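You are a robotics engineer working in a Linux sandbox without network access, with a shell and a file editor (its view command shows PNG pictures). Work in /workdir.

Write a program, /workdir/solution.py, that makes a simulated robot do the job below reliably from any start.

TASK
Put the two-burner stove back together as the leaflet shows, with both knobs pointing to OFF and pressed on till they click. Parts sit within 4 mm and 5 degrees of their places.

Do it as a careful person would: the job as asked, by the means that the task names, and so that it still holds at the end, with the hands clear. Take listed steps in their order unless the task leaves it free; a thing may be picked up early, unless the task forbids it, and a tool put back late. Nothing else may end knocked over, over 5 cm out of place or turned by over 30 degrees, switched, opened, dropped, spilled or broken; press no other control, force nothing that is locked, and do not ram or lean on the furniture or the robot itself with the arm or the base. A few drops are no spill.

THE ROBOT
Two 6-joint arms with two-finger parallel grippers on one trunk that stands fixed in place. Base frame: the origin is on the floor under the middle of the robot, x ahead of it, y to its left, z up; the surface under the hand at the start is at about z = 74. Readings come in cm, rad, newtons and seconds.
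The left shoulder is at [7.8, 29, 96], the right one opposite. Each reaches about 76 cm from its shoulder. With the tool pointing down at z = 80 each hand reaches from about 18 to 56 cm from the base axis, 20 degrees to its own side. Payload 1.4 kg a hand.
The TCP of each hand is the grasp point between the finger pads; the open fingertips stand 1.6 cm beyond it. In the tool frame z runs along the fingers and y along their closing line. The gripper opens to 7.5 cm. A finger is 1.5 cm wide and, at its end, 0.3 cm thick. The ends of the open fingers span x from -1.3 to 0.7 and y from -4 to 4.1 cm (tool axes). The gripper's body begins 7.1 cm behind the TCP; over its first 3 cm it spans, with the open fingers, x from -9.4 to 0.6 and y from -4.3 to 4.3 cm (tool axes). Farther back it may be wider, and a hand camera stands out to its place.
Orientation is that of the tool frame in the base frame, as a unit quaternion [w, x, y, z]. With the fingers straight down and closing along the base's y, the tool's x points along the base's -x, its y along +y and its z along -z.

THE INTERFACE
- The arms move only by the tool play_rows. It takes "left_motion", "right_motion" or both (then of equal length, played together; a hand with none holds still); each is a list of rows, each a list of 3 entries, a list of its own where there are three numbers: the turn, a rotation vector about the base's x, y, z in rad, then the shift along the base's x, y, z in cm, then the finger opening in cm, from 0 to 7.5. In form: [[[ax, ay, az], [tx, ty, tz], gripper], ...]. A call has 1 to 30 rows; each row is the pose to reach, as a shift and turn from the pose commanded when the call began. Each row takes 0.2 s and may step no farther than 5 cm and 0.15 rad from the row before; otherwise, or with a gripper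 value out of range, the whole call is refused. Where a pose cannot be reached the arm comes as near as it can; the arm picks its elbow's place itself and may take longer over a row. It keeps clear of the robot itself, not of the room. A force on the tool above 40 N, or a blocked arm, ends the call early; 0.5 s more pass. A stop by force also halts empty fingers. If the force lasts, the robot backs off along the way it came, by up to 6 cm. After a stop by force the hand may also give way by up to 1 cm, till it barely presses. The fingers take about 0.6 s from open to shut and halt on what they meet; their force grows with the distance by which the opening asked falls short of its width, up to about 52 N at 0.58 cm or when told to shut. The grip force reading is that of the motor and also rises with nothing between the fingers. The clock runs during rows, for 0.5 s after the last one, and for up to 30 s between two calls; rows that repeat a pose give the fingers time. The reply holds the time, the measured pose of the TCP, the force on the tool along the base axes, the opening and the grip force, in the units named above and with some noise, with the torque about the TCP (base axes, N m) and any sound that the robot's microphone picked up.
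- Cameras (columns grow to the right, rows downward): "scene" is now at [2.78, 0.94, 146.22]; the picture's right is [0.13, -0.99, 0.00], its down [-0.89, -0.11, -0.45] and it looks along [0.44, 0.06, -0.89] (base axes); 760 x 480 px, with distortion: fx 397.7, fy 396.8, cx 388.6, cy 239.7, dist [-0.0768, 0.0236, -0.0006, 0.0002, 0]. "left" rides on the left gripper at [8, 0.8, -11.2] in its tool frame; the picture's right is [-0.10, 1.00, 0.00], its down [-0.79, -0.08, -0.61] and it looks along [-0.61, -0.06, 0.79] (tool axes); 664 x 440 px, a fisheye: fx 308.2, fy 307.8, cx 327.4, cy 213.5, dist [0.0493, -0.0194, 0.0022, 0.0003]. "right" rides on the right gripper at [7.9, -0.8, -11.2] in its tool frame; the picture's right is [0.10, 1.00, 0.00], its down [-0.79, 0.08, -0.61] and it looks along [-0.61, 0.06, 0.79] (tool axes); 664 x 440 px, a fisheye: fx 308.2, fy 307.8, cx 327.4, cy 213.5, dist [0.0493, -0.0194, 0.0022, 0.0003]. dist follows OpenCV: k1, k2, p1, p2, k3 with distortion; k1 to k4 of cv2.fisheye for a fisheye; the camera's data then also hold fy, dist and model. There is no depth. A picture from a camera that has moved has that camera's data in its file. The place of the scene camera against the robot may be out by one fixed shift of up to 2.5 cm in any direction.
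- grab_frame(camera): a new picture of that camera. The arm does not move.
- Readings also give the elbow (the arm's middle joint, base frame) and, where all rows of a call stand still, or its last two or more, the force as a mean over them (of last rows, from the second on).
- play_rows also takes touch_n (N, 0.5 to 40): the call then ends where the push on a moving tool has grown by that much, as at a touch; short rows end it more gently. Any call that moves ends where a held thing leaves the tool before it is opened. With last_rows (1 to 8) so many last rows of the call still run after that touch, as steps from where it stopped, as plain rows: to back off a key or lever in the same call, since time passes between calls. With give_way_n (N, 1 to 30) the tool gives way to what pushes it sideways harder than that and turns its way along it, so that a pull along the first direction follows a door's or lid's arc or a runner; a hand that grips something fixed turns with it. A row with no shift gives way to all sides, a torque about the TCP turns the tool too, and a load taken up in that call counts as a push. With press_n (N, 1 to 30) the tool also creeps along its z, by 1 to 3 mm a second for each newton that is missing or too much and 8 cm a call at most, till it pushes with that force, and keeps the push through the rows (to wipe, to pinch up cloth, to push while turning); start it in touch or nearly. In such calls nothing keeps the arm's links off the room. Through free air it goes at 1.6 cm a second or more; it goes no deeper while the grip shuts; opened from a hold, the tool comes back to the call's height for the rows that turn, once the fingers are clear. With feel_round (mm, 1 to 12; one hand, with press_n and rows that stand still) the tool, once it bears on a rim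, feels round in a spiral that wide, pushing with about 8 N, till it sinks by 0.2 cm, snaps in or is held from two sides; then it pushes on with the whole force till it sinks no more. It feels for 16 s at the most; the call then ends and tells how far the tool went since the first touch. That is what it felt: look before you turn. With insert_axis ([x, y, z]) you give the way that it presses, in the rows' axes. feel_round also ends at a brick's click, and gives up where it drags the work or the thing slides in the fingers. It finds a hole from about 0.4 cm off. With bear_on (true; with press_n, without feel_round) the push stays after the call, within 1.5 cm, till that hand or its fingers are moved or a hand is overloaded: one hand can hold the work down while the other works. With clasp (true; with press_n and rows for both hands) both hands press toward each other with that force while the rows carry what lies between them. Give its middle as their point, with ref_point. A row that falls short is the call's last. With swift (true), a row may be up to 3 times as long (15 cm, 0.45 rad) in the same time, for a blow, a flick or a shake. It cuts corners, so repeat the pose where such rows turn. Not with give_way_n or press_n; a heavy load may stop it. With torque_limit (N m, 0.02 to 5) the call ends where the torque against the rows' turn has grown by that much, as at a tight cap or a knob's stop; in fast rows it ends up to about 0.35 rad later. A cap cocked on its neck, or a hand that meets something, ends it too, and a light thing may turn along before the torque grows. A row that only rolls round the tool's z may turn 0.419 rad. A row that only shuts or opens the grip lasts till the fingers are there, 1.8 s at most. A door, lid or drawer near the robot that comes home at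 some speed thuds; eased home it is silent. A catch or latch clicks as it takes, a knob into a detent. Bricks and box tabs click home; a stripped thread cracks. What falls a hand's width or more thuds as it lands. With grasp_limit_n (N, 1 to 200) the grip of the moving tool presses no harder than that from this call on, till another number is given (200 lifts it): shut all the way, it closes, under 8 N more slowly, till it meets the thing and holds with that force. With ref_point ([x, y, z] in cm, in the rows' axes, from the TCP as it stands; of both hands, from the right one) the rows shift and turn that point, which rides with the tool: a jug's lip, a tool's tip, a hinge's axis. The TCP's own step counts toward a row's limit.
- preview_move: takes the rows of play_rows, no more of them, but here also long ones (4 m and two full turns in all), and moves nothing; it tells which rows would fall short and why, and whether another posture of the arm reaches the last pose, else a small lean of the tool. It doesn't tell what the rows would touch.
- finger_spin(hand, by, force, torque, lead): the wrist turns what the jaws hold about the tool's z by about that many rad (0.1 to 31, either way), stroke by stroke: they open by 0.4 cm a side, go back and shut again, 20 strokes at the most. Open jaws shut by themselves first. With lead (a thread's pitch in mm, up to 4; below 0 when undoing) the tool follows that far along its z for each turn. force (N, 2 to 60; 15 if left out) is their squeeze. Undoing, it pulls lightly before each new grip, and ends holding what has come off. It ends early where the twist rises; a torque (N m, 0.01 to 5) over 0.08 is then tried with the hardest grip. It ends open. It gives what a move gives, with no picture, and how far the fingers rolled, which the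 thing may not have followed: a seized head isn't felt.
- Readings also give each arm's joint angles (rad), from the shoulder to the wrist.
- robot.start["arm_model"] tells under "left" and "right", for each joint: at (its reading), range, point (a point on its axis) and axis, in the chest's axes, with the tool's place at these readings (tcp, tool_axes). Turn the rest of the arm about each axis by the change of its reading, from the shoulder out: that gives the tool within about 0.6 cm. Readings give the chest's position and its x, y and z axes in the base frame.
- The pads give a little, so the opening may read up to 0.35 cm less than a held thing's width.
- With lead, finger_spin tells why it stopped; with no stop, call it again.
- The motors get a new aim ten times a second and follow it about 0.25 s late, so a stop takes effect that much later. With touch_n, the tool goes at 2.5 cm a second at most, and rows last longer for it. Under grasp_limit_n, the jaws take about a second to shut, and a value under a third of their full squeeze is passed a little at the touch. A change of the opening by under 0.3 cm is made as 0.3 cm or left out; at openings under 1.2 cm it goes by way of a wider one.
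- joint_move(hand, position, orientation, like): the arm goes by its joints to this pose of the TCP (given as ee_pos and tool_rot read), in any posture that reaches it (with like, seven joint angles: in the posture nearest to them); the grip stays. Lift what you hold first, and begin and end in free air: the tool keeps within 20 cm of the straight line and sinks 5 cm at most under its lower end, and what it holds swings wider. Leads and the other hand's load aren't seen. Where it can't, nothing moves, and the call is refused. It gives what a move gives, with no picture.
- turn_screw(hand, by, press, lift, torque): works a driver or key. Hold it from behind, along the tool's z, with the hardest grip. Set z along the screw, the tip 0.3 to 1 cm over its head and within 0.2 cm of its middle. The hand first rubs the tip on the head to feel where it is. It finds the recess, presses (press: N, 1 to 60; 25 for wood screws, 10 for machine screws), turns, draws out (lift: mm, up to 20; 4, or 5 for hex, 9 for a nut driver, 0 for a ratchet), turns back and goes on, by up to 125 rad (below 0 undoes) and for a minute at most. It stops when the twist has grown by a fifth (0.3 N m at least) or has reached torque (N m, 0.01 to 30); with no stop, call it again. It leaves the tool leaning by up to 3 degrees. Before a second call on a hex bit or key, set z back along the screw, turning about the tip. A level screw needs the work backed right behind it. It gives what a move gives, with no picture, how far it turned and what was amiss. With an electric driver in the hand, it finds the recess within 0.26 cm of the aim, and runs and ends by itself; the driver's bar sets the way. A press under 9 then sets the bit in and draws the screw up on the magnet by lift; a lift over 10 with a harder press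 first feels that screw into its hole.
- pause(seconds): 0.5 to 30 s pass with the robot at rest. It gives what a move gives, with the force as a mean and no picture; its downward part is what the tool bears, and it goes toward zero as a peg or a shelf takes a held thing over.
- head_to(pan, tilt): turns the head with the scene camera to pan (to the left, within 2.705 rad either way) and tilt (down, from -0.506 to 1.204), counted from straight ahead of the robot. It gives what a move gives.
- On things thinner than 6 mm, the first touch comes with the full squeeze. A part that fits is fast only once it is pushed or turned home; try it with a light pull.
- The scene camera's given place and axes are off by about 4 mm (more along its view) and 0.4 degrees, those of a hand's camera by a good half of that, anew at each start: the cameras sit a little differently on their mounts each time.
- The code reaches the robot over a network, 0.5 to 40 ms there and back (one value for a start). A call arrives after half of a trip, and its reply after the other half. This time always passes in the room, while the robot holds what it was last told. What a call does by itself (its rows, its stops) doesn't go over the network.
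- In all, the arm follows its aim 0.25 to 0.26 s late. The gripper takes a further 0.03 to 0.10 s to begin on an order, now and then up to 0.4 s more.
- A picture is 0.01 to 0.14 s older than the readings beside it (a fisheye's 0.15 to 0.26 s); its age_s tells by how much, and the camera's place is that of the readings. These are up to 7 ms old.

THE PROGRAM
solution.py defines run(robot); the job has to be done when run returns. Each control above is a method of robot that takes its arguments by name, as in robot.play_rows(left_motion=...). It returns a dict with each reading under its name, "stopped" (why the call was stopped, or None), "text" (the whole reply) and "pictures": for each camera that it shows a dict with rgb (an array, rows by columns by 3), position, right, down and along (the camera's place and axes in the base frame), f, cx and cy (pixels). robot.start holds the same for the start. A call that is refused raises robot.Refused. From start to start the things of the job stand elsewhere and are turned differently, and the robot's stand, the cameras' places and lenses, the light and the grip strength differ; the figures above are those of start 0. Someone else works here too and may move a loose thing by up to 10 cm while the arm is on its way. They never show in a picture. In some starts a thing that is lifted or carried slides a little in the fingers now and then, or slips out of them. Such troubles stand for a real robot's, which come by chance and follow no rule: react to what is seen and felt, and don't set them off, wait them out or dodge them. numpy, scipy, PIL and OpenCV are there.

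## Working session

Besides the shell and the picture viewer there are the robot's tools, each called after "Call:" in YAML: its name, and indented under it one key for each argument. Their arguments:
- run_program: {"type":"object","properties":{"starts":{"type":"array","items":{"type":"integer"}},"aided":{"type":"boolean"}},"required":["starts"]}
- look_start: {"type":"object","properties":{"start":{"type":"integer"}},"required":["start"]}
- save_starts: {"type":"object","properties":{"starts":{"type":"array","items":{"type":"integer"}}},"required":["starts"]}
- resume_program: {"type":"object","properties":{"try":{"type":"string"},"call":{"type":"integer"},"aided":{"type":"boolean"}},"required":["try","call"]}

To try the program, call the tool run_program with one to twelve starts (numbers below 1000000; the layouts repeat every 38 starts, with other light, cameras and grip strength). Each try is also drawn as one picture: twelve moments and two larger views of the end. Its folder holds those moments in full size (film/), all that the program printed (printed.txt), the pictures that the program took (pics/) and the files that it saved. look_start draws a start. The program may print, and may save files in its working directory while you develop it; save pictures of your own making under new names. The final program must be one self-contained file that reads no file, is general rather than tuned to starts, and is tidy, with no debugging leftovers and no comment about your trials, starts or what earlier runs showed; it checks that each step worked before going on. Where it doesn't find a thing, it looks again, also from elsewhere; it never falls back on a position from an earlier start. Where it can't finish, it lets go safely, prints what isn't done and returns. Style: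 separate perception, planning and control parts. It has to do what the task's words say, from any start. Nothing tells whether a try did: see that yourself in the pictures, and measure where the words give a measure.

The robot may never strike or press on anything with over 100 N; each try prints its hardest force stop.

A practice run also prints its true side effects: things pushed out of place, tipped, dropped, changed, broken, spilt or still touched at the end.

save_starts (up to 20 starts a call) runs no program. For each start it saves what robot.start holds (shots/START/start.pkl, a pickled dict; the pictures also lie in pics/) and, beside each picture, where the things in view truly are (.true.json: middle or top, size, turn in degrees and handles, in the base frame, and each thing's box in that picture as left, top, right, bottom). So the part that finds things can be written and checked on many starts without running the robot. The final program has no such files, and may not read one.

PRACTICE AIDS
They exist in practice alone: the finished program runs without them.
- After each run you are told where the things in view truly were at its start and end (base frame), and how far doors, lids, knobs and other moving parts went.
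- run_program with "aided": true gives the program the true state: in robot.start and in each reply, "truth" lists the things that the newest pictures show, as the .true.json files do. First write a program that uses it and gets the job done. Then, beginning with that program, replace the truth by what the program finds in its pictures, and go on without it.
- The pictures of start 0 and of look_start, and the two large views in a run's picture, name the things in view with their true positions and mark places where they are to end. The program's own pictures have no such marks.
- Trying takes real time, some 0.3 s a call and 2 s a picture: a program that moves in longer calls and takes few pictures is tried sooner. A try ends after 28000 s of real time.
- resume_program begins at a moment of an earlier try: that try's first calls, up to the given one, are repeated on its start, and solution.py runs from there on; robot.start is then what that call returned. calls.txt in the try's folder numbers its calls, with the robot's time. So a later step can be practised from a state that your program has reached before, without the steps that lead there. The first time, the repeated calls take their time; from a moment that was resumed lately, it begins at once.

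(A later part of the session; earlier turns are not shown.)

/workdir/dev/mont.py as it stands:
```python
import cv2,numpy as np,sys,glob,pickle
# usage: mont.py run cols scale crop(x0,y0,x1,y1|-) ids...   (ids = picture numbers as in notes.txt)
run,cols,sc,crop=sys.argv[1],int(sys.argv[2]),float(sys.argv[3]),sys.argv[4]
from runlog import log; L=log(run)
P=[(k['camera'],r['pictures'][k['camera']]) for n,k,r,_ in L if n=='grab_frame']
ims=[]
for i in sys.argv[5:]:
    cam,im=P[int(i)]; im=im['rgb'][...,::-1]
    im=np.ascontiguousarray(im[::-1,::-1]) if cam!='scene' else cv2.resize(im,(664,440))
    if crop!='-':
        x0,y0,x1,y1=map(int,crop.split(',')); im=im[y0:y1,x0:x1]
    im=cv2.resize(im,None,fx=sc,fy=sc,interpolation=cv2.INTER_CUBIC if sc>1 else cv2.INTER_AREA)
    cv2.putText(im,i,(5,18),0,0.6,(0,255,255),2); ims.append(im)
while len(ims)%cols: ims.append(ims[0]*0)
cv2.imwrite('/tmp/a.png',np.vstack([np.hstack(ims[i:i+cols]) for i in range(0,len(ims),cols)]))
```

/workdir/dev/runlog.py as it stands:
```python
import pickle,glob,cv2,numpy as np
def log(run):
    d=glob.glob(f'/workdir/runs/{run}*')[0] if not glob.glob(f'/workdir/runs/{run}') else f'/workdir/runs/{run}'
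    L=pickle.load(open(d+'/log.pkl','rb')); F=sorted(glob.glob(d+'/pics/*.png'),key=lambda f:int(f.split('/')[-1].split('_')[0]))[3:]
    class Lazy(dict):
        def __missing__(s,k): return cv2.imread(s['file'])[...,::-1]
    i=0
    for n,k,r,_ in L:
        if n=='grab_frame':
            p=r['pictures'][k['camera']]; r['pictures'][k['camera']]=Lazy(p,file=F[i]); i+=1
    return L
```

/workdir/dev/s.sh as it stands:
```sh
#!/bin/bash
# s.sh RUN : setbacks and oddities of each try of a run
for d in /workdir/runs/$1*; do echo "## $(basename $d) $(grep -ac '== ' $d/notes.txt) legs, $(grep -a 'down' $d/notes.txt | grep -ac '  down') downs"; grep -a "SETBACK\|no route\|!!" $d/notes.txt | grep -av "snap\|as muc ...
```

Call:
run_program:
  starts: [1,16,8,5,7,9,12,13,17,18,19,20]
  aided: true

```text
start 1: the program ran to its end; ended at 795 s after 459 calls; force stops 0; side effects: none; picture: runs/020_start1/film.png
truly, at the start (base frame, cm): two-burner stove middle [42.7, -2.7, 77.7], turned -89.0 degrees; drip pan middle [35.9, 47.2, 75.0], turned -112.0 degrees; large burner cup middle [72.7, -32.0, 75.0], turned -88.0 degrees; large flame ring middle [51.9, 29.6, 75.2], turned -88.0 degrees; large burner cap middle [31.1, -34.2, 75.0], turned 14.0 degrees; pan support middle [56.0, 45.5, 77.0], turned -88.0 degrees; drip pan middle [37.5, -52.2, 75.0], turned -89.0 degrees; small burner cup middle [59.8, 26.6, 75.4], turned 80.0 degrees; small flame ring middle [52.6, -38.1, 75.2], turned 51.0 degrees; small burner cap middle [41.2, 27.9, 75.0], turned 0.0 degrees; pan support middle [56.3, -51.9, 77.0], turned -89.0 degrees; stove knob middle [33.0, 33.3, 75.5], turned 9.0 degrees; stove knob middle [31.3, -41.5, 75.5], turned 168.0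 degrees; blue stove tray middle [47.3, -46.6, 74.6], turned -89.0 degrees; green stove tray middle [47.1, 39.9, 74.6], turned -88.0 degrees
truly, at the end (base frame, cm): two-burner stove middle [42.7, -2.7, 77.7], turned -89.0 degrees; drip pan middle [44.7, 9.2, 80.8], turned -172.0 degrees; large burner cup middle [44.6, 9.4, 81.5], turned -24.0 degrees; large flame ring middle [44.6, 9.5, 82.7], turned -146.0 degrees; large burner cap middle [44.5, 9.4, 83.6], turned 121.0 degrees; pan support middle [44.8, 9.3, 82.8], turned -89.0 degrees; drip pan middle [45.4, -14.8, 80.8], turned -43.0 degrees; small burner cup middle [45.1, -14.7, 81.5], turned 112.0 degrees; small flame ring middle [45.1, -14.8, 82.7], turned 99.0 degrees; small burner cap middle [45.1, -14.7, 83.6], turned 17.0 degrees; pan support middle [45.3, -14.7, 82.8], turned -88.0 degrees; stove knob middle [31.3, 2.0, 81.5], turned -89.0 degrees; stove knob middle [31.6, -8.0, 81.5], turned -89.0 degrees; blue stove tray middle [47.3, -46.7, 74.6], turned -89.0 degrees; green stove tray middle [47.2, 39.9, 74.6], turned -88.0 degrees

start 16: the program ran to its end; ended at 966 s after 513 calls; force stops 0; side effects: none; picture: runs/020_start16/film.png
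truly, at the start (base frame, cm): two-burner stove middle [49.5, -3.0, 77.7], turned -90.0 degrees; drip pan middle [46.5, 48.3, 75.0], turned -93.0 degrees; large burner cup middle [76.5, -30.7, 75.0], turned 168.0 degrees; large flame ring middle [58.3, 27.7, 75.3], turned -59.0 degrees; large burner cap middle [53.8, -34.7, 75.0], turned -158.0 degrees; pan support middle [63.5, 45.5, 77.0], turned -95.0 degrees; drip pan middle [43.3, -52.1, 75.0], turned -91.0 degrees; small burner cup middle [68.0, 31.1, 75.4], turned 30.0 degrees; small flame ring middle [75.6, -38.6, 74.8], turned -104.0 degrees; small burner cap middle [48.5, 31.0, 75.0], turned -95.0 degrees; pan support middle [62.1, -52.2, 77.0], turned -91.0 degrees; stove knob middle [39.4, 28.6, 75.5], turned -7.0 degrees; stove knob middle [37.4, -39.5, 75.5], turned -86.0 degrees; green stove tray middle [54.1, 40.9, 74.6], turned -95.0 degrees; blue stove tray middle [53.2, -46.7, 74.6], turned -91.0 degrees; roti cloth middle [55.6, 68.1, 75.3], its own corners [[48.0, 68.6, 74.1], [55.6, 72.8, 74.1], [68.2, 73.2, 74.1], [56.9, 63.0, 74.1]], 30% lying open
truly, at the end (base frame, cm): two-burner stove middle [49.5, -3.0, 77.7], turned -90.0 degrees; drip pan middle [51.7, 9.1, 80.8], turned -153.0 degrees; large burner cup middle [51.7, 9.1, 81.5], turned 151.0 degrees; large flame ring middle [51.6, 9.1, 82.7], turned -165.0 degrees; large burner cap middle [51.7, 9.0, 83.6], turned -170.0 degrees; pan support middle [51.8, 9.1, 82.8], turned -90.0 degrees; drip pan middle [51.9, -15.1, 80.8], turned -46.0 degrees; small burner cup middle [51.8, -15.0, 81.5], turned -45.0 degrees; small flame ring middle [51.8, -15.1, 82.7], turned -89.0 degrees; small burner cap middle [51.7, -15.2, 83.6],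 turned -154.0 degrees; pan support middle [51.8, -15.0, 82.8], turned -90.0 degrees; stove knob middle [38.3, 2.0, 81.5], turned -90.0 degrees; stove knob middle [38.3, -8.0, 81.5], turned -90.0 degrees

start 8: the program ran to its end; ended at 872 s after 475 calls; force stops 0; side effects: none; picture: runs/020_start8/film.png
truly, at the start (base frame, cm): two-burner stove middle [49.7, 11.7, 77.7], turned -90.0 degrees; drip pan middle [42.0, 60.4, 75.0], turned -86.0 degrees; large burner cup middle [70.7, -17.1, 75.4], turned 161.0 degrees; large flame ring middle [58.8, 45.7, 75.2], turned 77.0 degrees; large burner cap middle [48.2, -20.1, 75.0], turned -89.0 degrees; pan support middle [60.7, 61.5, 77.0], turned -86.0 degrees; drip pan middle [40.6, -35.6, 75.1], turned 140.0 degrees; small burner cup middle [68.9, 42.5, 75.4], turned -62.0 degrees; small flame ring middle [58.9, -16.9, 75.2], turned -59.0 degrees; small burner cap middle [48.8, 47.5, 75.0], turned 26.0 degrees; pan support middle [62.4, -35.4, 77.0], turned -89.0 degrees; stove knob middle [38.2, 47.7, 75.5], turned 37.0 degrees; stove knob middle [35.7, -19.7, 75.5], turned -91.0 degrees; blue stove tray middle [53.2, -30.4, 74.6], turned -89.0 degrees; green stove tray middle [52.1, 55.6, 74.6], turned -86.0 degrees
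truly, at the end (base frame, cm): two-burner stove middle [49.7, 11.7, 77.7], turned -90.0 degrees; drip pan middle [52.0, 23.7, 80.8], turned -115.0 degrees; large burner cup middle [52.0, 23.6, 81.5], turned -80.0 degrees; large flame ring middle [51.9, 23.7, 82.7], turned 62.0 degrees; large burner cap middle [52.0, 23.7, 83.6], turned -44.0 degrees; pan support middle [52.0, 23.7, 82.8], turned -90.0 degrees; drip pan middle [51.9, -0.2, 80.8], turned -161.0 degrees; small burner cup middle [51.9, -0.4, 81.5], turned -92.0 degrees; small flame ring middle [51.8, -0.4, 82.7], turned -105.0 degrees; small burner cap middle [51.8, -0.4, 83.6], turned -35.0 degrees; pan support middle [51.9, -0.3, 82.8], turned -90.0 degrees; stove knob middle [38.5, 16.8, 81.5], turned -90.0 degrees; stove knob middle [38.4, 6.8, 81.5], turned -90.0 degrees

start 5: the program ran to its end; ended at 819 s after 453 calls; force stops 0; side effects: none; picture: runs/020_start5/film.png
truly, at the start (base frame, cm): two-burner stove middle [45.3, 7.9, 77.7], turned -91.0 degrees; drip pan middle [40.1, 57.5, 75.0], turned -92.0 degrees; large burner cup middle [65.3, -23.0, 75.4], turned 17.0 degrees; large flame ring middle [53.8, 41.2, 75.2], turned -92.0 degrees; large burner cap middle [44.9, -24.7, 75.0], turned -88.0 degrees; pan support middle [58.9, 56.7, 77.0], turned -92.0 degrees; drip pan middle [37.2, -40.0, 75.0], turned -94.0 degrees; small burner cup middle [64.1, 43.8, 75.4], turned 11.0 degrees; small flame ring middle [52.4, -25.0, 75.2], turned -94.0 degrees; small burner cap middle [42.4, 46.0, 75.0], turned 90.0 degrees; pan support middle [56.0, -41.0, 77.0], turned -94.0 degrees; stove knob middle [33.2, 43.4, 75.5], turned -91.0 degrees; stove knob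 middle [35.2, -28.6, 75.5], turned -113.0 degrees; blue stove tray middle [47.4, -35.1, 74.6], turned -94.0 degrees; green stove tray middle [49.7, 51.7, 74.6], turned -92.0 degrees
truly, at the end (base frame, cm): two-burner stove middle [45.3, 7.9, 77.7], turned -91.0 degrees; drip pan middle [47.6, 19.7, 80.8], turned -136.0 degrees; large burner cup middle [47.6, 19.9, 81.5], turned 90.0 degrees; large flame ring middle [47.6, 19.8, 82.7], turned -138.0 degrees; large burner cap middle [47.6, 19.9, 83.6], turned -14.0 degrees; pan support middle [47.8, 19.8, 82.8], turned -91.0 degrees; drip pan middle [47.5, -4.1, 80.8], turned -50.0 degrees; small burner cup middle [47.4, -4.1, 81.5], turned -64.0 degrees; small flame ring middle [47.4, -4.1, 82.7], turned -63.0 degrees; small burner cap middle [47.4, -4.0, 83.6], turned 30.0 degrees; pan support middle [47.5, -4.2, 82.8], turned -91.0 degrees; stove knob middle [34.1, 13.0, 81.5], turned -91.0 degrees; stove knob middle [34.0, 3.0, 81.5], turned -90.0 degrees; green stove tray middle [49.7, 51.7, 74.6], turned -92.0 degrees; blue stove tray middle [47.4, -35.1, 74.6], turned -94.0 degrees

start 7: the program ran to its end; ended at 2106 s after 693 calls; force stops 0; side effects: none; picture: runs/020_start7/film.png
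truly, at the start (base frame, cm): two-burner stove middle [41.1, 11.6, 77.7], turned -89.0 degrees; drip pan middle [37.2, 63.7, 75.0], turned 10.0 degrees; large burner cup middle [59.6, -23.1, 75.4], turned 0.0 degrees; large flame ring middle [52.4, 44.1, 75.2], turned -90.0 degrees; large burner cap middle [43.2, -20.1, 75.0], turned -90.0 degrees; pan support middle [57.0, 59.8, 77.0], turned -90.0 degrees; drip pan middle [38.2, -36.0, 75.0], turned -90.0 degrees; small burner cup middle [60.9, 40.5, 75.4], turned -15.0 degrees; small flame ring middle [51.7, -18.6, 75.2], turned 134.0 degrees; small burner cap middle [42.5, 46.8, 75.0], turned -156.0 degrees; pan support middle [57.0, -35.8, 77.0], turned -90.0 degrees; stove knob middle [31.8, 46.2, 75.5], turned -136.0 degrees; stove knob middle [34.0, -23.1, 75.5], turned -103.0 degrees; green stove tray middle [48.0, 54.5, 74.6], turned -90.0 degrees; blue stove tray middle [48.0, -30.5, 74.6], turned -90.0 degrees
truly, at the end (base frame, cm): two-burner stove middle [41.1, 11.6, 77.7], turned -89.0 degrees; drip pan middle [43.2, 23.6, 80.8], turned -48.0 degrees; large burner cup middle [43.1, 23.8, 81.5], turned 31.0 degrees; large flame ring middle [43.0, 23.8, 82.7], turned -134.0 degrees; large burner cap middle [43.0, 23.8, 83.6], turned 18.0 degrees; pan support middle [57.0, 59.8, 77.0], turned -90.0 degrees; drip pan middle [43.5, -0.2, 80.8], turned -44.0 degrees; small burner cup middle [43.6, -0.3, 81.5], turned -75.0 degrees; small flame ring middle [43.7, -0.3, 82.7], turned 90.0 degrees; small burner cap middle [47.7, 37.1, 76.5], turned -153.0 degrees; pan support middle [57.0, -35.8, 77.0], turned -90.0 degrees; stove knob middle [31.8, 46.2, 75.5], turned -136.0 degrees; stove knob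 middle [34.0, -23.1, 75.5], turned -103.0 degrees; green stove tray middle [48.0, 54.5, 74.6], turned -90.0 degrees; blue stove tray middle [48.0, -30.5, 74.6], turned -90.0 degrees
Stopped: the small burner cap can't be brought to its place. Not in place: small burner cap, left pan support, right pan support, left knob, right knob

start 9: the program ran to its end; ended at 617 s after 196 calls; force stops 0; side effects: none; picture: runs/020_start9/film.png
truly, at the start (base frame, cm): two-burner stove middle [39.9, 1.0, 77.7], turned -90.0 degrees; drip pan middle [31.5, 52.9, 75.0], turned 71.0 degrees; large burner cup middle [53.4, -31.5, 75.4], turned -63.0 degrees; large flame ring middle [48.0, 35.2, 75.2], turned -88.0 degrees; large burner cap middle [33.2, -30.5, 75.0], turned -104.0 degrees; pan support middle [52.1, 51.0, 77.0], turned -88.0 degrees; drip pan middle [32.1, -45.1, 75.0], turned -70.0 degrees; small burner cup middle [55.7, 35.4, 75.4], turned -148.0 degrees; small flame ring middle [65.3, -29.9, 74.8], turned -131.0 degrees; small burner cap middle [37.4, 37.2, 75.0], turned -80.0 degrees; pan support middle [52.0, -45.8, 77.0], turned -90.0 degrees; stove knob middle [28.2, 32.8, 75.5], turned 29.0 degrees; stove knob middle [26.1, -28.6, 75.5], turned -96.0 degrees; blue stove tray middle [43.0, -40.5, 74.6], turned -90.0 degrees; green stove tray middle [43.3, 45.4, 74.6], turned -88.0 degrees; stove leaflet middle [69.8, 0.7, 87.3], turned -88.0 degrees
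truly, at the end (base frame, cm): two-burner stove middle [39.9, 1.0, 77.7], turned -90.0 degrees; drip pan middle [42.3, 13.0, 80.8], turned 1.0 degrees; large burner cup middle [53.5, -31.5, 75.4], turned -64.0 degrees; large flame ring middle [48.0, 35.2, 75.2], turned -88.0 degrees; large burner cap middle [33.3, -30.4, 75.0], turned -104.0 degrees; pan support middle [52.1, 51.0, 77.0], turned -88.0 degrees; drip pan middle [42.0, -11.1, 80.8], turned -26.0 degrees; small burner cup middle [55.7, 35.4, 75.4], turned -148.0 degrees; small flame ring middle [65.3, -29.9, 74.8], turned -131.0 degrees; small burner cap middle [37.4, 37.2, 75.0], turned -80.0 degrees; pan support middle [52.0, -45.8, 77.0], turned -90.0 degrees; stove knob middle [28.2, 32.8, 75.5], turned 29.0 degrees; stove knob middle [26.2, -28.5, 75.5], turned -97.0 degrees; green stove tray middle [43.3, 45.4, 74.6], turned -88.0 degrees; blue stove tray middle [43.0, -40.4, 74.6], turned -90.0 degrees
Stopped: the large burner cup can't be brought to its place. Not in place: large burner cup, small burner cup, large flame ring, small flame ring, large burner cap, small burner cap, left pan support, right pan support, left knob, right knob

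start 12: the program ran to its end; ended at 738 s after 419 calls; force stops 0; side effects: none; picture: runs/020_start12/film.png
truly, at the start (base frame, cm): two-burner stove middle [39.5, -3.0, 77.7], turned -90.0 degrees; drip pan middle [32.1, 48.5, 75.0], turned -27.0 degrees; large burner cup middle [63.8, -33.8, 75.1], turned -96.0 degrees; large flame ring middle [47.4, 29.1, 75.2], turned -90.0 degrees; large burner cap middle [35.2, -34.5, 75.0], turned 165.0 degrees; pan support middle [52.0, 44.8, 77.0], turned -90.0 degrees; drip pan middle [33.3, -48.3, 75.0], turned 1.0 degrees; small burner cup middle [59.2, 26.8, 75.4], turned -10.0 degrees; small flame ring middle [54.7, -36.4, 75.2], turned 55.0 degrees; small burner cap middle [37.6, 25.3, 75.1], turned -178.0 degrees; pan support middle [52.0, -50.8, 77.0], turned -90.0 degrees; stove knob middle [27.6, 30.4, 75.5], turned 27.0 degrees; stove knob middle [27.6, -37.6, 75.5], turned 88.0 degrees; blue stove tray middle [43.0, -45.5, 74.6], turned -90.0 degrees; green stove tray middle [43.0, 39.5, 74.6], turned -90.0 degrees
truly, at the end (base frame, cm): two-burner stove middle [39.5, -3.0, 77.7], turned -90.0 degrees; drip pan middle [41.9, 9.1, 80.8], turned -88.0 degrees; large burner cup middle [41.8, 9.0, 81.5], turned -51.0 degrees; large flame ring middle [41.6, 9.0, 82.7], turned -150.0 degrees; large burner cap middle [41.7, 9.0, 83.6], turned 165.0 degrees; pan support middle [41.7, 9.0, 82.8], turned -90.0 degrees; drip pan middle [41.7, -14.9, 80.8], turned 33.0 degrees; small burner cup middle [41.9, -15.0, 81.5], turned -25.0 degrees; small flame ring middle [41.8, -15.0, 82.7], turned 100.0 degrees; small burner cap middle [41.8, -14.9, 83.6], turned -148.0 degrees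; pan support middle [41.9, -15.0, 82.8], turned -90.0 degrees; stove knob middle [28.3, 2.0, 81.5], turned -90.0 degrees; stove knob middle [28.3, -8.0, 81.5], turned -90.0 degrees; green stove tray middle [43.0, 39.5, 74.6], turned -90.0 degrees; blue stove tray middle [43.0, -45.5, 74.6], turned -90.0 degrees; roti cloth middle [45.6, 68.1, 75.3], its own corners [[38.0, 68.6, 74.1], [45.6, 72.8, 74.1], [58.2, 73.2, 74.1], [46.9, 63.1, 74.1]], 30% lying open

start 13: the program ran to its end; ended at 841 s after 474 calls; force stops 0; side effects: none; picture: runs/020_start13/film.png
truly, at the start (base frame, cm): two-burner stove middle [43.6, 1.9, 77.7], turned -91.0 degrees; drip pan middle [30.3, 49.5, 75.0], turned -123.0 degrees; large burner cup middle [48.1, -30.9, 75.4], turned -2.0 degrees; large flame ring middle [46.6, 32.2, 75.2], turned 82.0 degrees; large burner cap middle [37.9, -30.6, 75.0], turned -91.0 degrees; pan support middle [51.6, 50.0, 77.0], turned -90.0 degrees; drip pan middle [32.5, -46.4, 75.0], turned -91.0 degrees; small flame ring middle [67.9, -31.7, 74.8], turned -130.0 degrees; small burner cap middle [37.8, 34.4, 75.0], turned -90.0 degrees; pan support middle [51.3, -46.6, 77.0], turned -91.0 degrees; stove knob middle [28.6, 34.4, 75.5], turned -55.0 degrees; stove knob middle [28.7, -30.4, 75.5], turned -161.0 degrees; blue stove tray middle [42.4, -41.1, 74.6], turned -91.0 degrees; green stove tray middle [42.6, 44.7, 74.6], turned -90.0 degrees; stove leaflet middle [69.5, 2.0, 87.3], turned -90.0 degrees
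truly, at the end (base frame, cm): two-burner stove middle [43.6, 1.9, 77.7], turned -91.0 degrees; drip pan middle [45.9, 13.9, 80.8], turned 165.0 degrees; large burner cup middle [45.9, 13.8, 81.5], turned 42.0 degrees; large flame ring middle [45.8, 13.8, 82.7], turned -22.0 degrees; large burner cap middle [45.9, 13.9, 83.6], turned -61.0 degrees; pan support middle [46.1, 13.8, 82.8], turned -91.0 degrees; drip pan middle [45.6, -10.3, 80.8], turned -32.0 degrees; small burner cup middle [45.8, -10.1, 81.5], turned 74.0 degrees; small flame ring middle [45.8, -10.0, 82.7], turned -100.0 degrees; small burner cap middle [45.7, -10.0, 83.6], turned -105.0 degrees; pan support middle [45.8, -10.1, 82.8], turned -91.0 degrees; stove knob middle [32.4, 7.0, 81.5], turned -90.0 degrees; stove knob middle [32.3, -3.0, 81.5], turned -91.0 degrees; green stove tray middle [42.6, 44.7, 74.6], turned -90.0 degrees; blue stove tray middle [42.4, -41.1, 74.6], turned -91.0 degrees

start 17: the program ran to its end; ended at 909 s after 493 calls; force stops 0; side effects: none; picture: runs/020_start17/film.png
truly, at the start (base frame, cm): two-burner stove middle [46.5, 2.3, 77.7], turned -88.0 degrees; drip pan middle [36.9, 49.6, 75.0], turned -90.0 degrees; large burner cup middle [64.9, -28.7, 75.4], turned 115.0 degrees; large flame ring middle [53.0, 32.3, 75.2], turned -16.0 degrees; large burner cap middle [42.4, -30.9, 75.0], turned -88.0 degrees; pan support middle [55.7, 49.5, 77.0], turned -90.0 degrees; drip pan middle [35.7, -45.8, 75.0], turned 104.0 degrees; small burner cup middle [62.5, 35.7, 75.4], turned -38.0 degrees; small flame ring middle [51.6, -30.5, 75.2], turned -88.0 degrees; small burner cap middle [40.0, 31.5, 75.0], turned -31.0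 degrees; pan support middle [56.9, -46.0, 77.0], turned -88.0 degrees; stove knob middle [32.8, 33.7, 75.5], turned -55.0 degrees; stove knob middle [35.1, -33.3, 75.5], turned -34.0 degrees; green stove tray middle [46.8, 44.2, 74.6], turned -90.0 degrees; blue stove tray middle [47.6, -41.1, 74.6], turned -88.0 degrees
truly, at the end (base frame, cm): two-burner stove middle [46.5, 2.3, 77.7], turned -88.0 degrees; drip pan middle [48.3, 14.3, 80.8], turned -117.0 degrees; large burner cup middle [48.3, 14.5, 81.5], turned 136.0 degrees; large flame ring middle [48.3, 14.6, 82.7], turned -101.0 degrees; large burner cap middle [48.2, 14.5, 83.6], turned -55.0 degrees; pan support middle [48.3, 14.4, 82.8], turned -88.0 degrees; drip pan middle [49.2, -9.7, 80.8], turned -179.0 degrees; small burner cup middle [49.3, -9.6, 81.5], turned -94.0 degrees; small flame ring middle [49.2, -9.6, 82.7], turned -70.0 degrees; small burner cap middle [49.1, -9.6, 83.6], turned -45.0 degrees; pan support middle [49.3, -9.6, 82.8], turned -88.0 degrees; stove knob middle [35.1, 6.9, 81.5], turned -88.0 degrees; stove knob middle [35.5, -3.1, 81.5], turned -88.0 degrees; green stove tray middle [46.8, 44.3, 74.6], turned -90.0 degrees; blue stove tray middle [47.6, -41.1, 74.6], turned -88.0 degrees

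start 18: the program ran to its end; ended at 730 s after 423 calls; force stops 0; side effects: none; picture: runs/020_start18/film.png
truly, at the start (base frame, cm): two-burner stove middle [43.1, -2.8, 77.7], turned -90.0 degrees; drip pan middle [36.1, 48.3, 75.0], turned -95.0 degrees; large burner cup middle [54.6, -32.6, 75.4], turned 129.0 degrees; large flame ring middle [49.0, 31.3, 75.2], turned -95.0 degrees; large burner cap middle [37.7, -33.4, 75.0], turned -19.0 degrees; pan support middle [54.8, 46.6, 77.0], turned -95.0 degrees; drip pan middle [30.0, -49.5, 75.0], turned 24.0 degrees; small burner cup middle [58.2, 30.6, 75.4], turned -95.0 degrees; small flame ring middle [46.8, -35.4, 75.2], turned -91.0 degrees; small burner cap middle [41.0, 29.6, 75.0], turned 42.0 degrees; pan support middle [51.2, -51.1, 77.0], turned -91.0 degrees; stove knob middle [28.9, 34.5, 75.5], turned 46.0 degrees; stove knob middle [28.4, -35.2, 75.5], turned -161.0 degrees; green stove tray middle [45.4, 42.0, 74.6], turned -95.0 degrees; blue stove tray middle [42.3, -45.7, 74.6], turned -91.0 degrees; roti cloth middle [45.6, 68.1, 75.3], its own corners [[38.0, 68.6, 74.1], [45.6, 72.8, 74.1], [58.2, 73.2, 74.1], [46.9, 63.0, 74.1]], 30% lying open
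truly, at the end (base frame, cm): two-burner stove middle [43.1, -2.8, 77.7], turned -90.0 degrees; drip pan middle [45.4, 9.3, 80.8], turned -136.0 degrees; large burner cup middle [45.3, 9.2, 81.5], turned 96.0 degrees; large flame ring middle [45.2, 9.2, 82.7], turned -140.0 degrees; large burner cap middle [45.2, 9.1, 83.6], turned 101.0 degrees; pan support middle [45.4, 9.2, 82.8], turned -90.0 degrees; drip pan middle [45.4, -15.0, 80.8], turned 82.0 degrees; small burner cup middle [45.3, -14.8, 81.5], turned -140.0 degrees; small flame ring middle [45.3, -14.8, 82.7], turned -61.0 degrees; small burner cap middle [45.2, -14.7, 83.6], turned 72.0 degrees; pan support middle [45.4, -14.9, 82.8], turned -90.0 degrees; stove knob middle [31.9, 2.2, 81.5], turned -90.0 degrees; stove knob middle [31.9, -7.8, 81.5], turned -90.0 degrees; blue stove tray middle [42.3, -45.7, 74.6], turned -91.0 degrees; green stove tray middle [45.4, 42.0, 74.6], turned -95.0 degrees; roti cloth middle [45.6, 68.1, 75.3], its own corners [[38.0, 68.6, 74.1], [45.6, 72.8, 74.1], [58.2, 73.2, 74.1], [46.9, 63.0, 74.1]], 30% lying open

start 19: the program ran to its end; ended at 772 s after 434 calls; force stops 0; side effects: none; picture: runs/020_start19/film.png
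truly, at the start (base frame, cm): two-burner stove middle [43.4, 2.8, 77.7], turned -88.0 degrees; drip pan middle [38.4, 50.7, 75.0], turned -86.0 degrees; large burner cup middle [62.0, -27.6, 75.4], turned 8.0 degrees; large flame ring middle [53.5, 35.8, 75.2], turned -86.0 degrees; large burner cap middle [43.9, -29.9, 75.0], turned -93.0 degrees; pan support middle [57.1, 51.7, 77.0], turned -86.0 degrees; drip pan middle [39.3, -48.8, 75.0], turned 173.0 degrees; small burner cup middle [62.7, 36.4, 75.4], turned -86.0 degrees; small flame ring middle [52.2, -31.8, 75.2], turned 165.0 degrees; small burner cap middle [45.6, 37.7, 75.0], turned -56.0 degrees; pan support middle [57.0, -46.2, 77.0], turned -93.0 degrees; stove knob middle [33.3, 39.0, 75.5], turned 65.0 degrees; stove knob middle [36.6, -36.5, 75.5], turned -174.0 degrees; blue stove tray middle [48.2, -40.5, 74.6], turned -93.0 degrees; green stove tray middle [48.5, 45.9, 74.6], turned -86.0 degrees
truly, at the end (base frame, cm): two-burner stove middle [43.4, 2.8, 77.7], turned -88.0 degrees; drip pan middle [45.4, 14.9, 80.8], turned -130.0 degrees; large burner cup middle [45.3, 14.9, 81.5], turned 54.0 degrees; large flame ring middle [45.3, 14.9, 82.7], turned -129.0 degrees; large burner cap middle [45.4, 15.0, 83.6], turned -61.0 degrees; pan support middle [45.4, 14.9, 82.8], turned -88.0 degrees; drip pan middle [46.0, -9.3, 80.8], turned -125.0 degrees; small burner cup middle [45.9, -9.1, 81.5], turned -129.0 degrees; small flame ring middle [45.9, -9.2, 82.7], turned -162.0 degrees; small burner cap middle [45.8, -9.1, 83.6], turned -114.0 degrees; pan support middle [46.0, -9.2, 82.8], turned -88.0 degrees; stove knob middle [32.0, 7.4, 81.5], turned -88.0 degrees; stove knob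 middle [32.3, -2.6, 81.5], turned -89.0 degrees; green stove tray middle [48.5, 45.9, 74.6], turned -86.0 degrees; blue stove tray middle [48.2, -40.5, 74.6], turned -93.0 degrees

start 20: the program ran to its end; ended at 788 s after 440 calls; force stops 0; side effects: none; picture: runs/020_start20/film.png
truly, at the start (base frame, cm): two-burner stove middle [39.5, 12.0, 77.7], turned -90.0 degrees; drip pan middle [32.7, 61.7, 75.0], turned -87.0 degrees; large burner cup middle [56.8, -20.2, 75.4], turned -8.0 degrees; large flame ring middle [47.7, 46.5, 75.2], turned -87.0 degrees; large burner cap middle [38.8, -19.4, 75.0], turned -42.0 degrees; pan support middle [51.5, 62.5, 77.0], turned -87.0 degrees; drip pan middle [30.3, -33.9, 75.0], turned 94.0 degrees; small burner cup middle [55.5, 42.9, 75.4], turned 12.0 degrees; small flame ring middle [48.1, -22.4, 75.2], turned -130.0 degrees; small burner cap middle [38.7, 50.6, 75.0], turned -82.0 degrees; pan support middle [51.6, -37.3, 77.0], turned -92.0 degrees; stove knob middle [29.3, 45.6, 75.5], turned -52.0 degrees; stove knob middle [29.7, -19.1, 75.5], turned -81.0 degrees; blue stove tray middle [42.9, -31.7, 74.6], turned -92.0 degrees; green stove tray middle [42.8, 56.7, 74.6], turned -87.0 degrees
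truly, at the end (base frame, cm): two-burner stove middle [39.5, 12.0, 77.7], turned -90.0 degrees; drip pan middle [41.8, 23.8, 80.8], turned -133.0 degrees; large burner cup middle [41.7, 24.0, 81.5], turned 22.0 degrees; large flame ring middle [41.6, 24.0, 82.7], turned -117.0 degrees; large burner cap middle [41.6, 24.0, 83.6], turned -12.0 degrees; pan support middle [41.9, 23.9, 82.8], turned -90.0 degrees; drip pan middle [41.9, 0.0, 80.8], turned 125.0 degrees; small burner cup middle [41.8, 0.0, 81.5], turned -19.0 degrees; small flame ring middle [41.8, -0.2, 82.7], turned -102.0 degrees; small burner cap middle [41.8, -0.1, 83.6], turned -142.0 degrees; pan support middle [41.8, -0.1, 82.8], turned -90.0 degrees; stove knob middle [28.3, 17.0, 81.5], turned -90.0 degrees; stove knob middle [28.3, 7.0, 81.5], turned -90.0 degrees; green stove tray middle [42.8, 56.7, 74.6], turned -87.0 degrees; blue stove tray middle [42.9, -31.6, 74.6], turned -92.0 degrees
```

```bash
cd /workdir/dev && grep -n "==\|SETBACK\|no route\|!!\| T " ../runs/020_start9/notes.txt | cut -c1-170 | sed -n 1,70p
```

```text
21:[29,8] == left drip pan left final cost 1.70 tilt 56.00 w 0.40 0.00 yaws 99.94 29.76
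22:[34,9]       T roti cloth [45.6, 73.1, 75.3] None
29:[44,11]       T drip pan [31.6, 53.3, 77.8] 3
32:[48,12]       T drip pan [42.1, 13.1, 88.0] 1
35:[52,13]       T drip pan [42.3, 13.0, 82.5] 0
39:[55,14]       T drip pan [42.4, 13.1, 80.8] 0
46:[61,15] == right drip pan right final cost 2.03 tilt 56.00 w 0.40 0.00 yaws 46.94 89.76
53:[75,18]       T drip pan [32.4, -45.2, 77.6] 2
56:[79,19]       T drip pan [42.1, -11.1, 88.2] 1
59:[83,20]       T drip pan [42.1, -11.1, 82.5] 0
63:[86,21]       T drip pan [42.1, -11.1, 80.8] 0
70:[92,22] == large burner cup right final cost 1.93 tilt 27.00 w 5.80 0.00 yaws 0.03 44.76
79:[95,23] SETBACK it isn't where it was 7.37
91:[102,24] == large burner cup right final cost 4.19 tilt 27.00 w 5.80 0.00 yaws 0.02 74.76
100:[106,25] SETBACK it isn't where it was 7.37
112:[113,26] == large burner cup right final cost 6.29 tilt 32.00 w 5.80 0.00 yaws 0.01 14.76
121:[117,27] SETBACK it isn't where it was 7.37
133:[124,28] == large burner cup right final cost 8.64 tilt 36.00 w 5.80 0.00 yaws 0.01 59.76
142:[128,29] SETBACK it isn't where it was 7.37
154:[135,30] == large burner cup right rest cost 5.42 tilt 44.00 w 5.80 0.00 yaws 60.00 59.76
161:[139,31] == large burner cup right final cost 2.29 tilt 36.00 w 5.80 0.00 yaws 0.00 89.76
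170:[142,32] SETBACK it isn't where it was 7.37
182:[148,33] == large burner cup right rest cost 5.44 tilt 44.00 w 5.80 0.00 yaws 60.02 59.76
189:[152,34] == large burner cup right final cost 3.27 tilt 27.00 w 5.80 0.00 yaws 15.02 44.76
198:[155,35] SETBACK it isn't where it was 7.37
210:[161,36] == large burner cup right rest cost 5.50 tilt 44.00 w 5.80 0.00 yaws 60.02 59.76
217:[165,37] == large burner cup right final cost 3.62 tilt 27.00 w 5.80 0.00 yaws -14.98 74.76
226:[168,38] SETBACK it isn't where it was 7.37
238:[174,39] == large burner cup right rest cost 5.45 tilt 44.00 w 5.80 0.00 yaws 60.02 59.76
247:[178,40] SETBACK it isn't where it was 7.37
259:[185,41] == large burner cup right rest cost 5.67 tilt 44.00 w 5.80 0.00 yaws -59.99 59.76
268:[189,42] SETBACK it isn't where it was 7.37
```

```bash
cd /workdir/dev && grep -n "==\|SETBACK\|no route\|!!\| T " ../runs/020_start7/notes.txt | cut -c1-150 | awk '/small burner cap/{f=1} f' | sed -n 1,70p
```

```text
238:[307,72] == small burner cap left final cost 0.36 tilt 15.00 w 5.00 0.00 yaws 29.97 -43.83
245:[319,75]       T small burner cap [42.3, 46.9, 77.7] 0
248:[320,75]    !! play_rows stopped in row 15 (left hand): the held thing left the tool []
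249:[320,75] SETBACK stopped in row 15 (left hand): the held thing left the tool; the commanded pose  0.00
250:[326,76]       T small burner cap [47.7, 37.1, 76.5] 90
301:[346,83] == small burner cap right final cost 1.03 tilt 21.00 w 5.00 0.00 yaws 30.07 31.17
310:[351,84] SETBACK it isn't where it was 6.62
353:[374,91] == small burner cap right final cost 0.87 tilt 21.00 w 5.00 0.00 yaws 15.08 61.17
362:[379,92] SETBACK it isn't where it was 6.60
405:[402,99] == small burner cap right final cost 1.32 tilt 27.00 w 5.00 0.00 yaws 0.05 1.17
414:[407,100] SETBACK it isn't where it was 6.60
456:[430,107] == small burner cap right final cost 1.64 tilt 27.00 w 5.00 0.00 yaws 60.13 91.17
465:[435,108] SETBACK it isn't where it was 6.60
559:[482,122] no route for small burner cap [65.82 68.5  74.58]
605:[503,129] == small burner cap right final cost 2.09 tilt 36.00 w 5.00 0.00 yaws 15.16 46.17
614:[508,130] SETBACK it isn't where it was 6.60
656:[531,137] == small burner cap right final cost 1.77 tilt 21.00 w 5.00 0.00 yaws -29.96 -28.83
665:[536,138] SETBACK it isn't where it was 6.60
751:[579,151] == small burner cap left final cost 3.25 tilt 32.00 w 5.00 0.00 yaws 89.97 -28.83
760:[582,152] SETBACK it isn't where it was 6.59
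835:[617,163] == small burner cap right final cost 3.28 tilt 8.00 w 5.00 0.00 yaws -90.06 16.17
844:[621,164] SETBACK it isn't where it was 6.60
887:[643,171] == small burner cap right final cost 2.15 tilt 36.00 w 5.00 0.00 yaws 45.14 16.17
896:[648,172] SETBACK it isn't where it was 6.60
971:[684,183] == small burner cap right slide cost 0.51 tilt 15.00 w 1.30 0.00 yaws 0.01 0.01
980:[687,184] SETBACK it isn't where it was 1.29
```

```bash
cd /workdir/dev && sed -n 70,90p ../runs/020_start9/notes.txt | cut -c1-150; sed -n 154,162p ../runs/020_start9/notes.txt | cut -c1-150; python mont.py 020_start9 2 1.2 - 23 22 31 25; cp /tmp/a.png /tmp/b.png; python mont.py 020_start7 2 1.2 - 75 76 77 78
```

```text
[92,22] == large burner cup right final cost 1.93 tilt 27.00 w 5.80 0.00 yaws 0.03 44.76
[95,23]   candidate large burner cup [ 64.51 -31.12  73.68] 0.30 1.00 6.37
[95,23]   candidate large burner cup [ 64.26 -31.56  74.01] 0.31 1.00 7.16
[95,23]   candidate large burner cup [ 62.45 -32.3   74.75] 0.20 1.00 4.89
[95,23]   candidate large burner cup [ 62.   -31.56  75.73] 0.30 1.00 11.81
[95,23]   candidate large burner cup [ 57.08 -20.96  81.92] 0.31 0.94 3.74
[95,23]   candidate large burner cup [ 56.91 -22.78  82.14] 0.28 1.00 5.60
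[95,23]   candidate large burner cup [ 64.01 -31.68  74.33] 0.30 1.00 7.80
[95,23]   candidate large burner cup [ 57.5  -20.23  81.37] 0.31 1.00 4.45
[95,23] SETBACK it isn't where it was 7.37
[102,24] scene 0.00 0.75 [-0.24  0.11 -0.01 -0.09 -0.03  0.09]
[102,24] survey left pan support [51.02 49.62] 0.41 [0.41 0.4 ]
[102,24] survey right pan support [ 51.04 -47.09] 0.41 [0.41 0.4 ]
[102,24] survey large burner cup [ 63.18 -30.61] 0.12 [0.13 0.12 0.09 0.06]
[102,24] survey small burner cup [ 52.66 -32.9 ] 0.51 [ 0.51  0.28 -1.   -1.  ]
[102,24] survey large flame ring [46.82 33.76] 0.56 [ 0.56  0.06 -1.   -1.  ]
[102,24] survey small flame ring [54.86 34.24] 0.32 [0.32 0.31 0.23 0.17]
[102,24] survey large burner cap [ 32.35 -31.89] 0.29 [ 0.29 -0.   -1.   -1.  ]
[102,24] survey small burner cap [36.29 35.81] 0.27 [ 0.27  0.08  0.08 -1.  ]
[102,24] survey left knob [27.02 31.42] 0.35 [ 0.36  0.35 -1.   -1.  ]
[102,24] survey right knob [ 25.13 -29.94] 0.37 [ 0.37  0.34 -1.   -1.  ]
[135,30] == large burner cup right rest cost 5.42 tilt 44.00 w 5.80 0.00 yaws 60.00 59.76
[139,31]   candidate large burner cup [ 52.28 -32.69  74.99] 0.80 0.35 0.58
[139,31]   candidate large burner cup [ 52.17 -32.28  74.73] 0.79 0.34 1.06
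[139,31]   candidate large burner cup [ 64.09 -31.44  74.41] 0.35 1.00 7.97
[139,31]   candidate large burner cup [ 64.02 -31.24  73.93] 0.36 1.00 8.69
[139,31]   candidate large burner cup [ 50.05 -17.83  82.29] 0.58 1.00 1.50
[139,31]   seen [  0.     0.    -0.   -13.17  12.76   7.28]
[139,31] == large burner cup right final cost 2.29 tilt 36.00 w 5.80 0.00 yaws 0.00 89.76
[142,32]   candidate large burner cup [ 54.36 -13.71  82.93] 0.34 1.00 6.36
```

View /tmp/b.png

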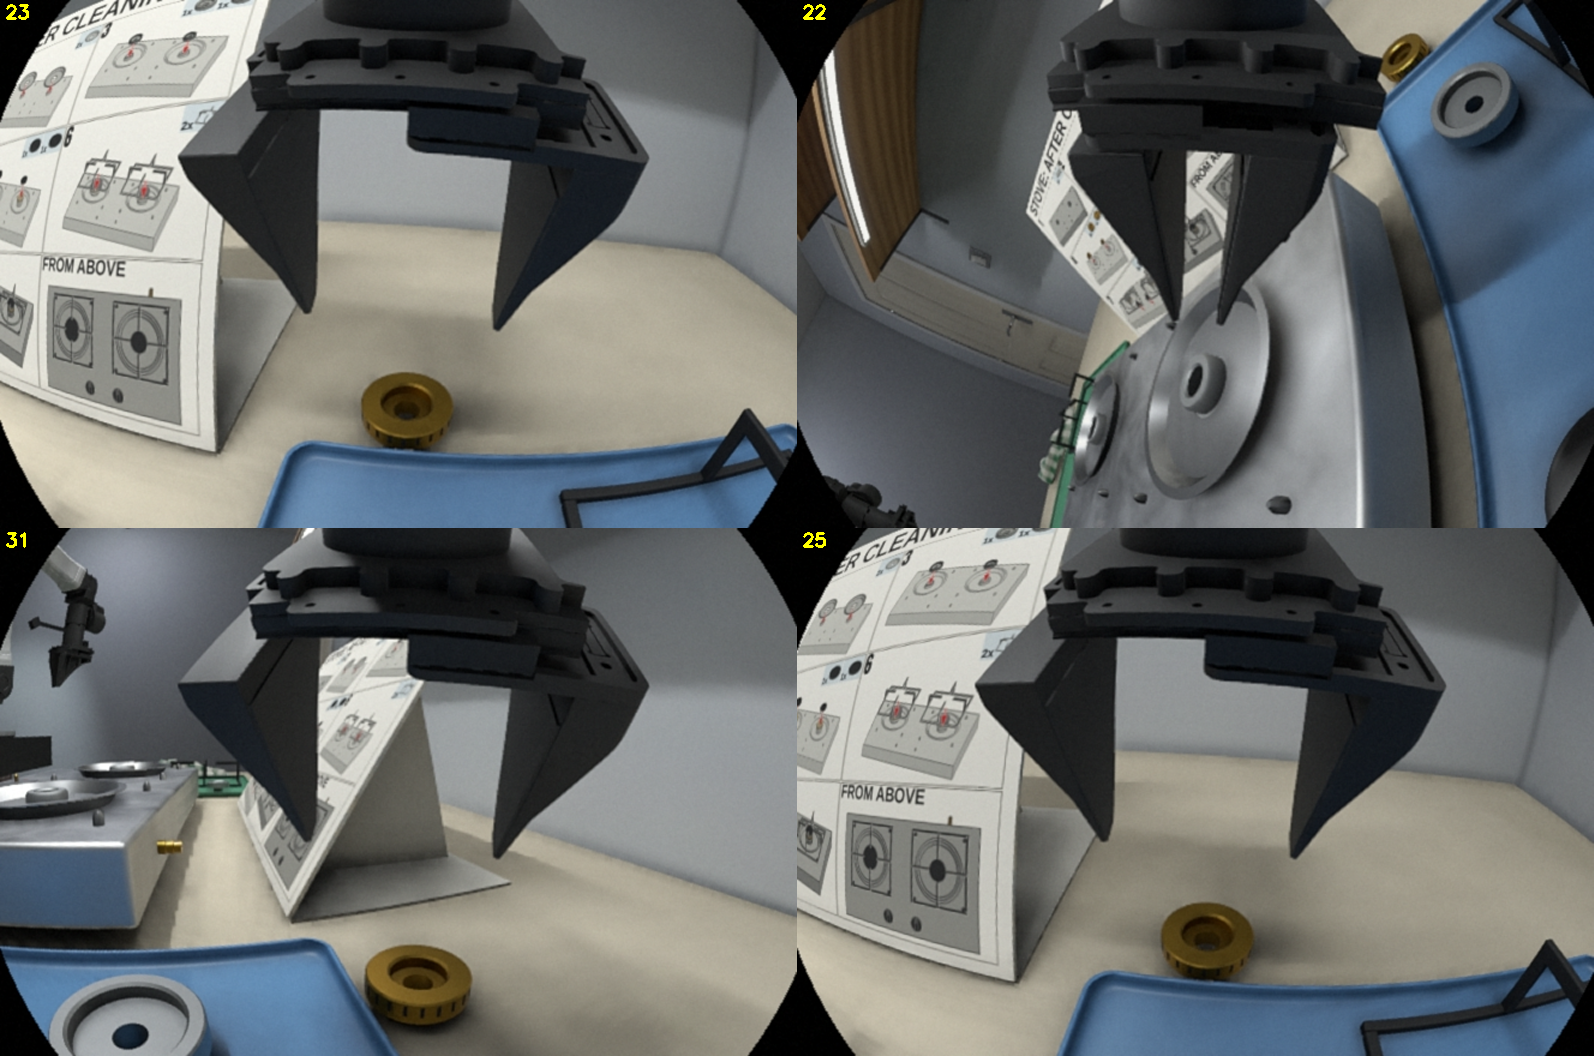

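View /tmp/a.png

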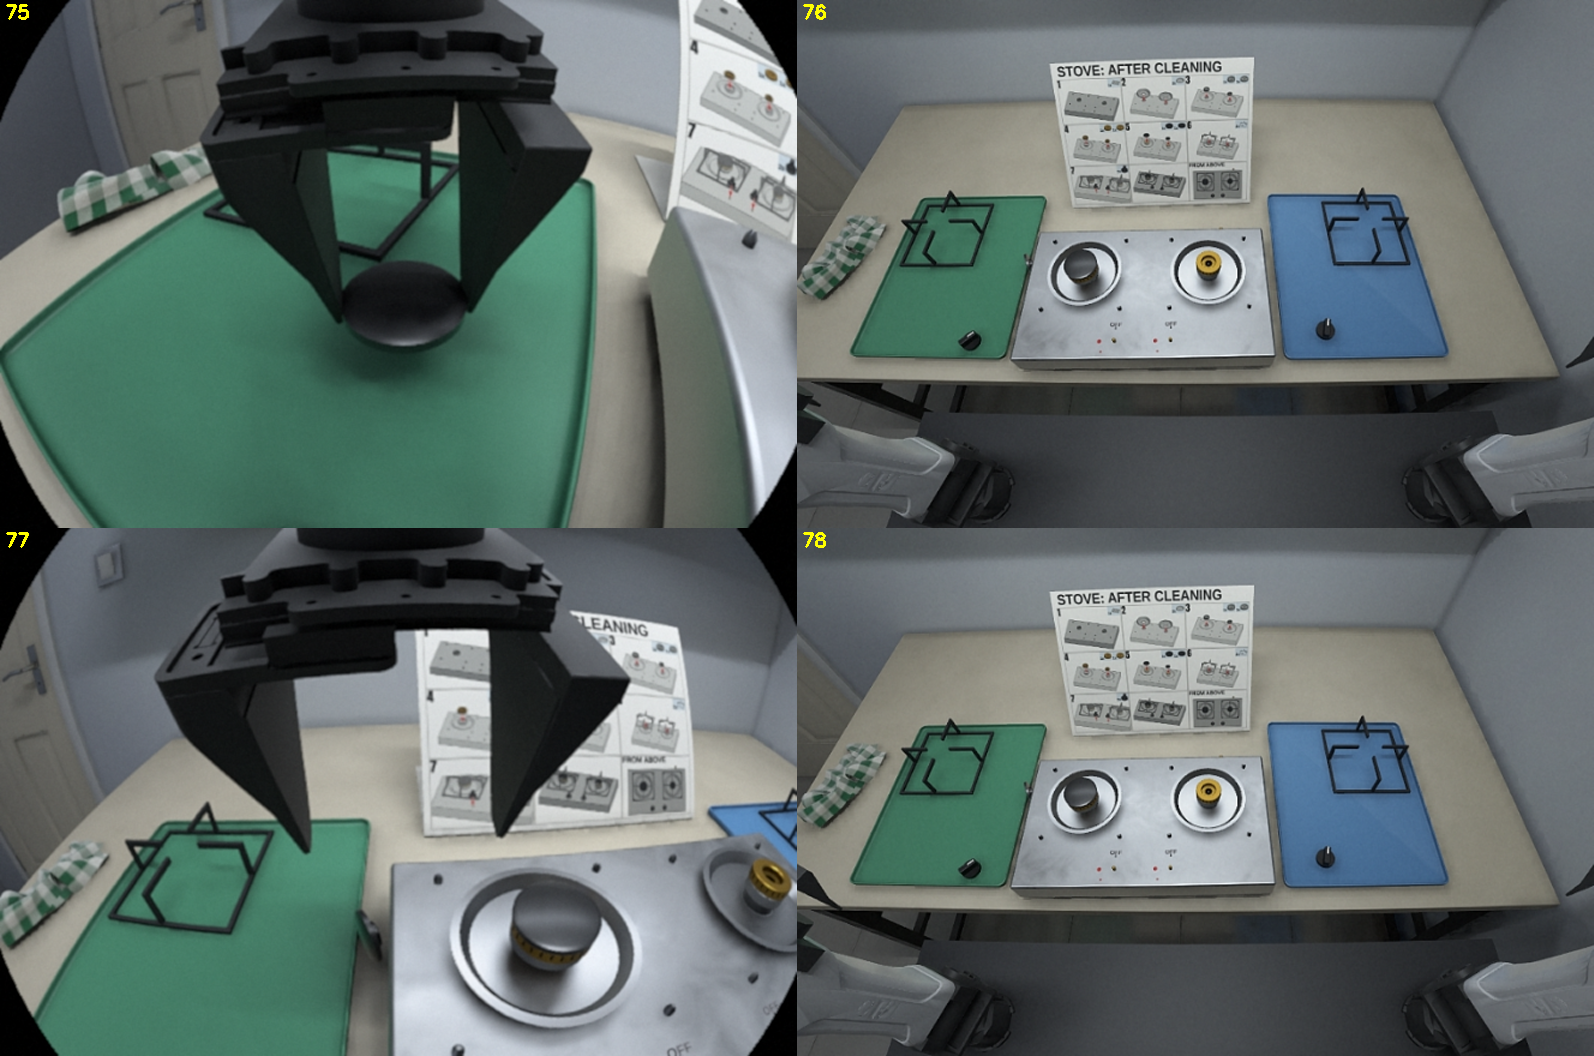

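```bash
cd /workdir/dev && for d in ../runs/01[3-9]_* ../runs/020_*; do [ -f $d/notes.txt ] && awk -v r=$(basename $d) '/==/{leg=$0} /!!.*left the tool/{sub(/ cost.*tilt/," t",leg); sub(/ yaws.*/,"",leg); split($0,a,"row"); print r, leg, "| row", substr(a[2],1,3); w=1; next} w&&/ T /{print "      ->",$0; w=0}' $d/notes.txt; done | cut -c1-130; ls -d ../runs/01[3-9]_* ../runs/020_* | wc -l; ./s.sh 020 100 4 | head -50
```

```text
014_start3 [63,16] == right drip pan right final t 56.00 | row s s
      -> [83,20]       T drip pan [35.6, -52.1, 75.0] 0
016_start11 [92,23] == large burner cup right rest t 48.00 w 5.80 0.00 | row s s
      -> [112,27]       T large burner cup [69.6, -22.4, 75.1] 4
019_start16 [96,23] == large burner cup right rest t 45.00 w 1.18 0 | row s s
      -> [119,27]       T large burner cup [38.9, 33.5, 75.4] 0
019_start22 [122,27] == large burner cup left final t 8.00 w 5.80 0.00 | row s s
      -> [159,35]       T large burner cup [36.9, 14.3, 84.0] 0
019_start22 [361,83] == right pan support right final t 8.00 w 0.45 0.00 | row s s
      -> [379,86]       T pan support [54.8, -45.2, 77.0] 0
019_start25 [324,75] == small burner cap right final t 0.00 w 5.00 0.00 | row s s
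      -> [348,79]       T small burner cap [32.6, 2.7, 80.8] 0
020_start13 [29,8] == left drip pan left final t 56.00 w 0.40 0.00 | row s s
      -> [55,13]       T drip pan [48.8, 15.3, 81.7] 9
020_start17 [30,8] == left drip pan left final t 56.00 w 0.40 0.00 | row s s
      -> [52,12]       T drip pan [42.5, 39.6, 75.3] 3
020_start17 [52,12] == left drip pan left final t 56.00 w 0.40 0.00 | row s s
      -> [72,16]       T drip pan [44.7, 37.6, 75.5] 3
020_start7 [307,72] == small burner cap left final t 15.00 w 5.00 0.00 | row s s
      -> [326,76]       T small burner cap [47.7, 37.1, 76.5] 90
42
## 020_start1 16 legs, 12 downs
## 020_start12 13 legs, 12 downs
## 020_start13 17 legs, 12 downs
[48,12]    !! play_rows stopped in row 3 (left hand): the held thing left the tool []
[48,12] SETBACK stopped in row 3 (left hand): the held thing left the tool; the commanded pose i 0.0
[67,16] SETBACK the fingers have missed it 0.00
## 020_start16 17 legs, 12 downs
## 020_start17 16 legs, 15 downs
[45,11]    !! play_rows stopped in row 13 (left hand): the held thing left the tool []
[45,11] SETBACK stopped in row 13 (left hand): the held thing left the tool; the commanded pose  0.0
[66,15]    !! play_rows stopped in row 5 (left hand): the held thing left the tool []
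[66,15] SETBACK stopped in row 5 (left hand): the held thing left the tool; the commanded pose i 0.0
## 020_start18 14 legs, 12 downs
## 020_start19 14 legs, 12 downs
## 020_start20 15 legs, 12 downs
## 020_start5 15 legs, 12 downs
## 020_start7 21 legs, 7 downs
[320,75]    !! play_rows stopped in row 15 (left hand): the held thing left the tool []
[320,75] SETBACK stopped in row 15 (left hand): the held thing left the tool; the commanded pose  0.
[351,84] SETBACK it isn't where it was 6.62
[379,92] SETBACK it isn't where it was 6.60
## 020_start8 15 legs, 12 downs
## 020_start9 14 legs, 2 downs
[95,23] SETBACK it isn't where it was 7.37
[106,25] SETBACK it isn't where it was 7.37
[117,27] SETBACK it isn't where it was 7.37
[128,29] SETBACK it isn't where it was 7.37
```

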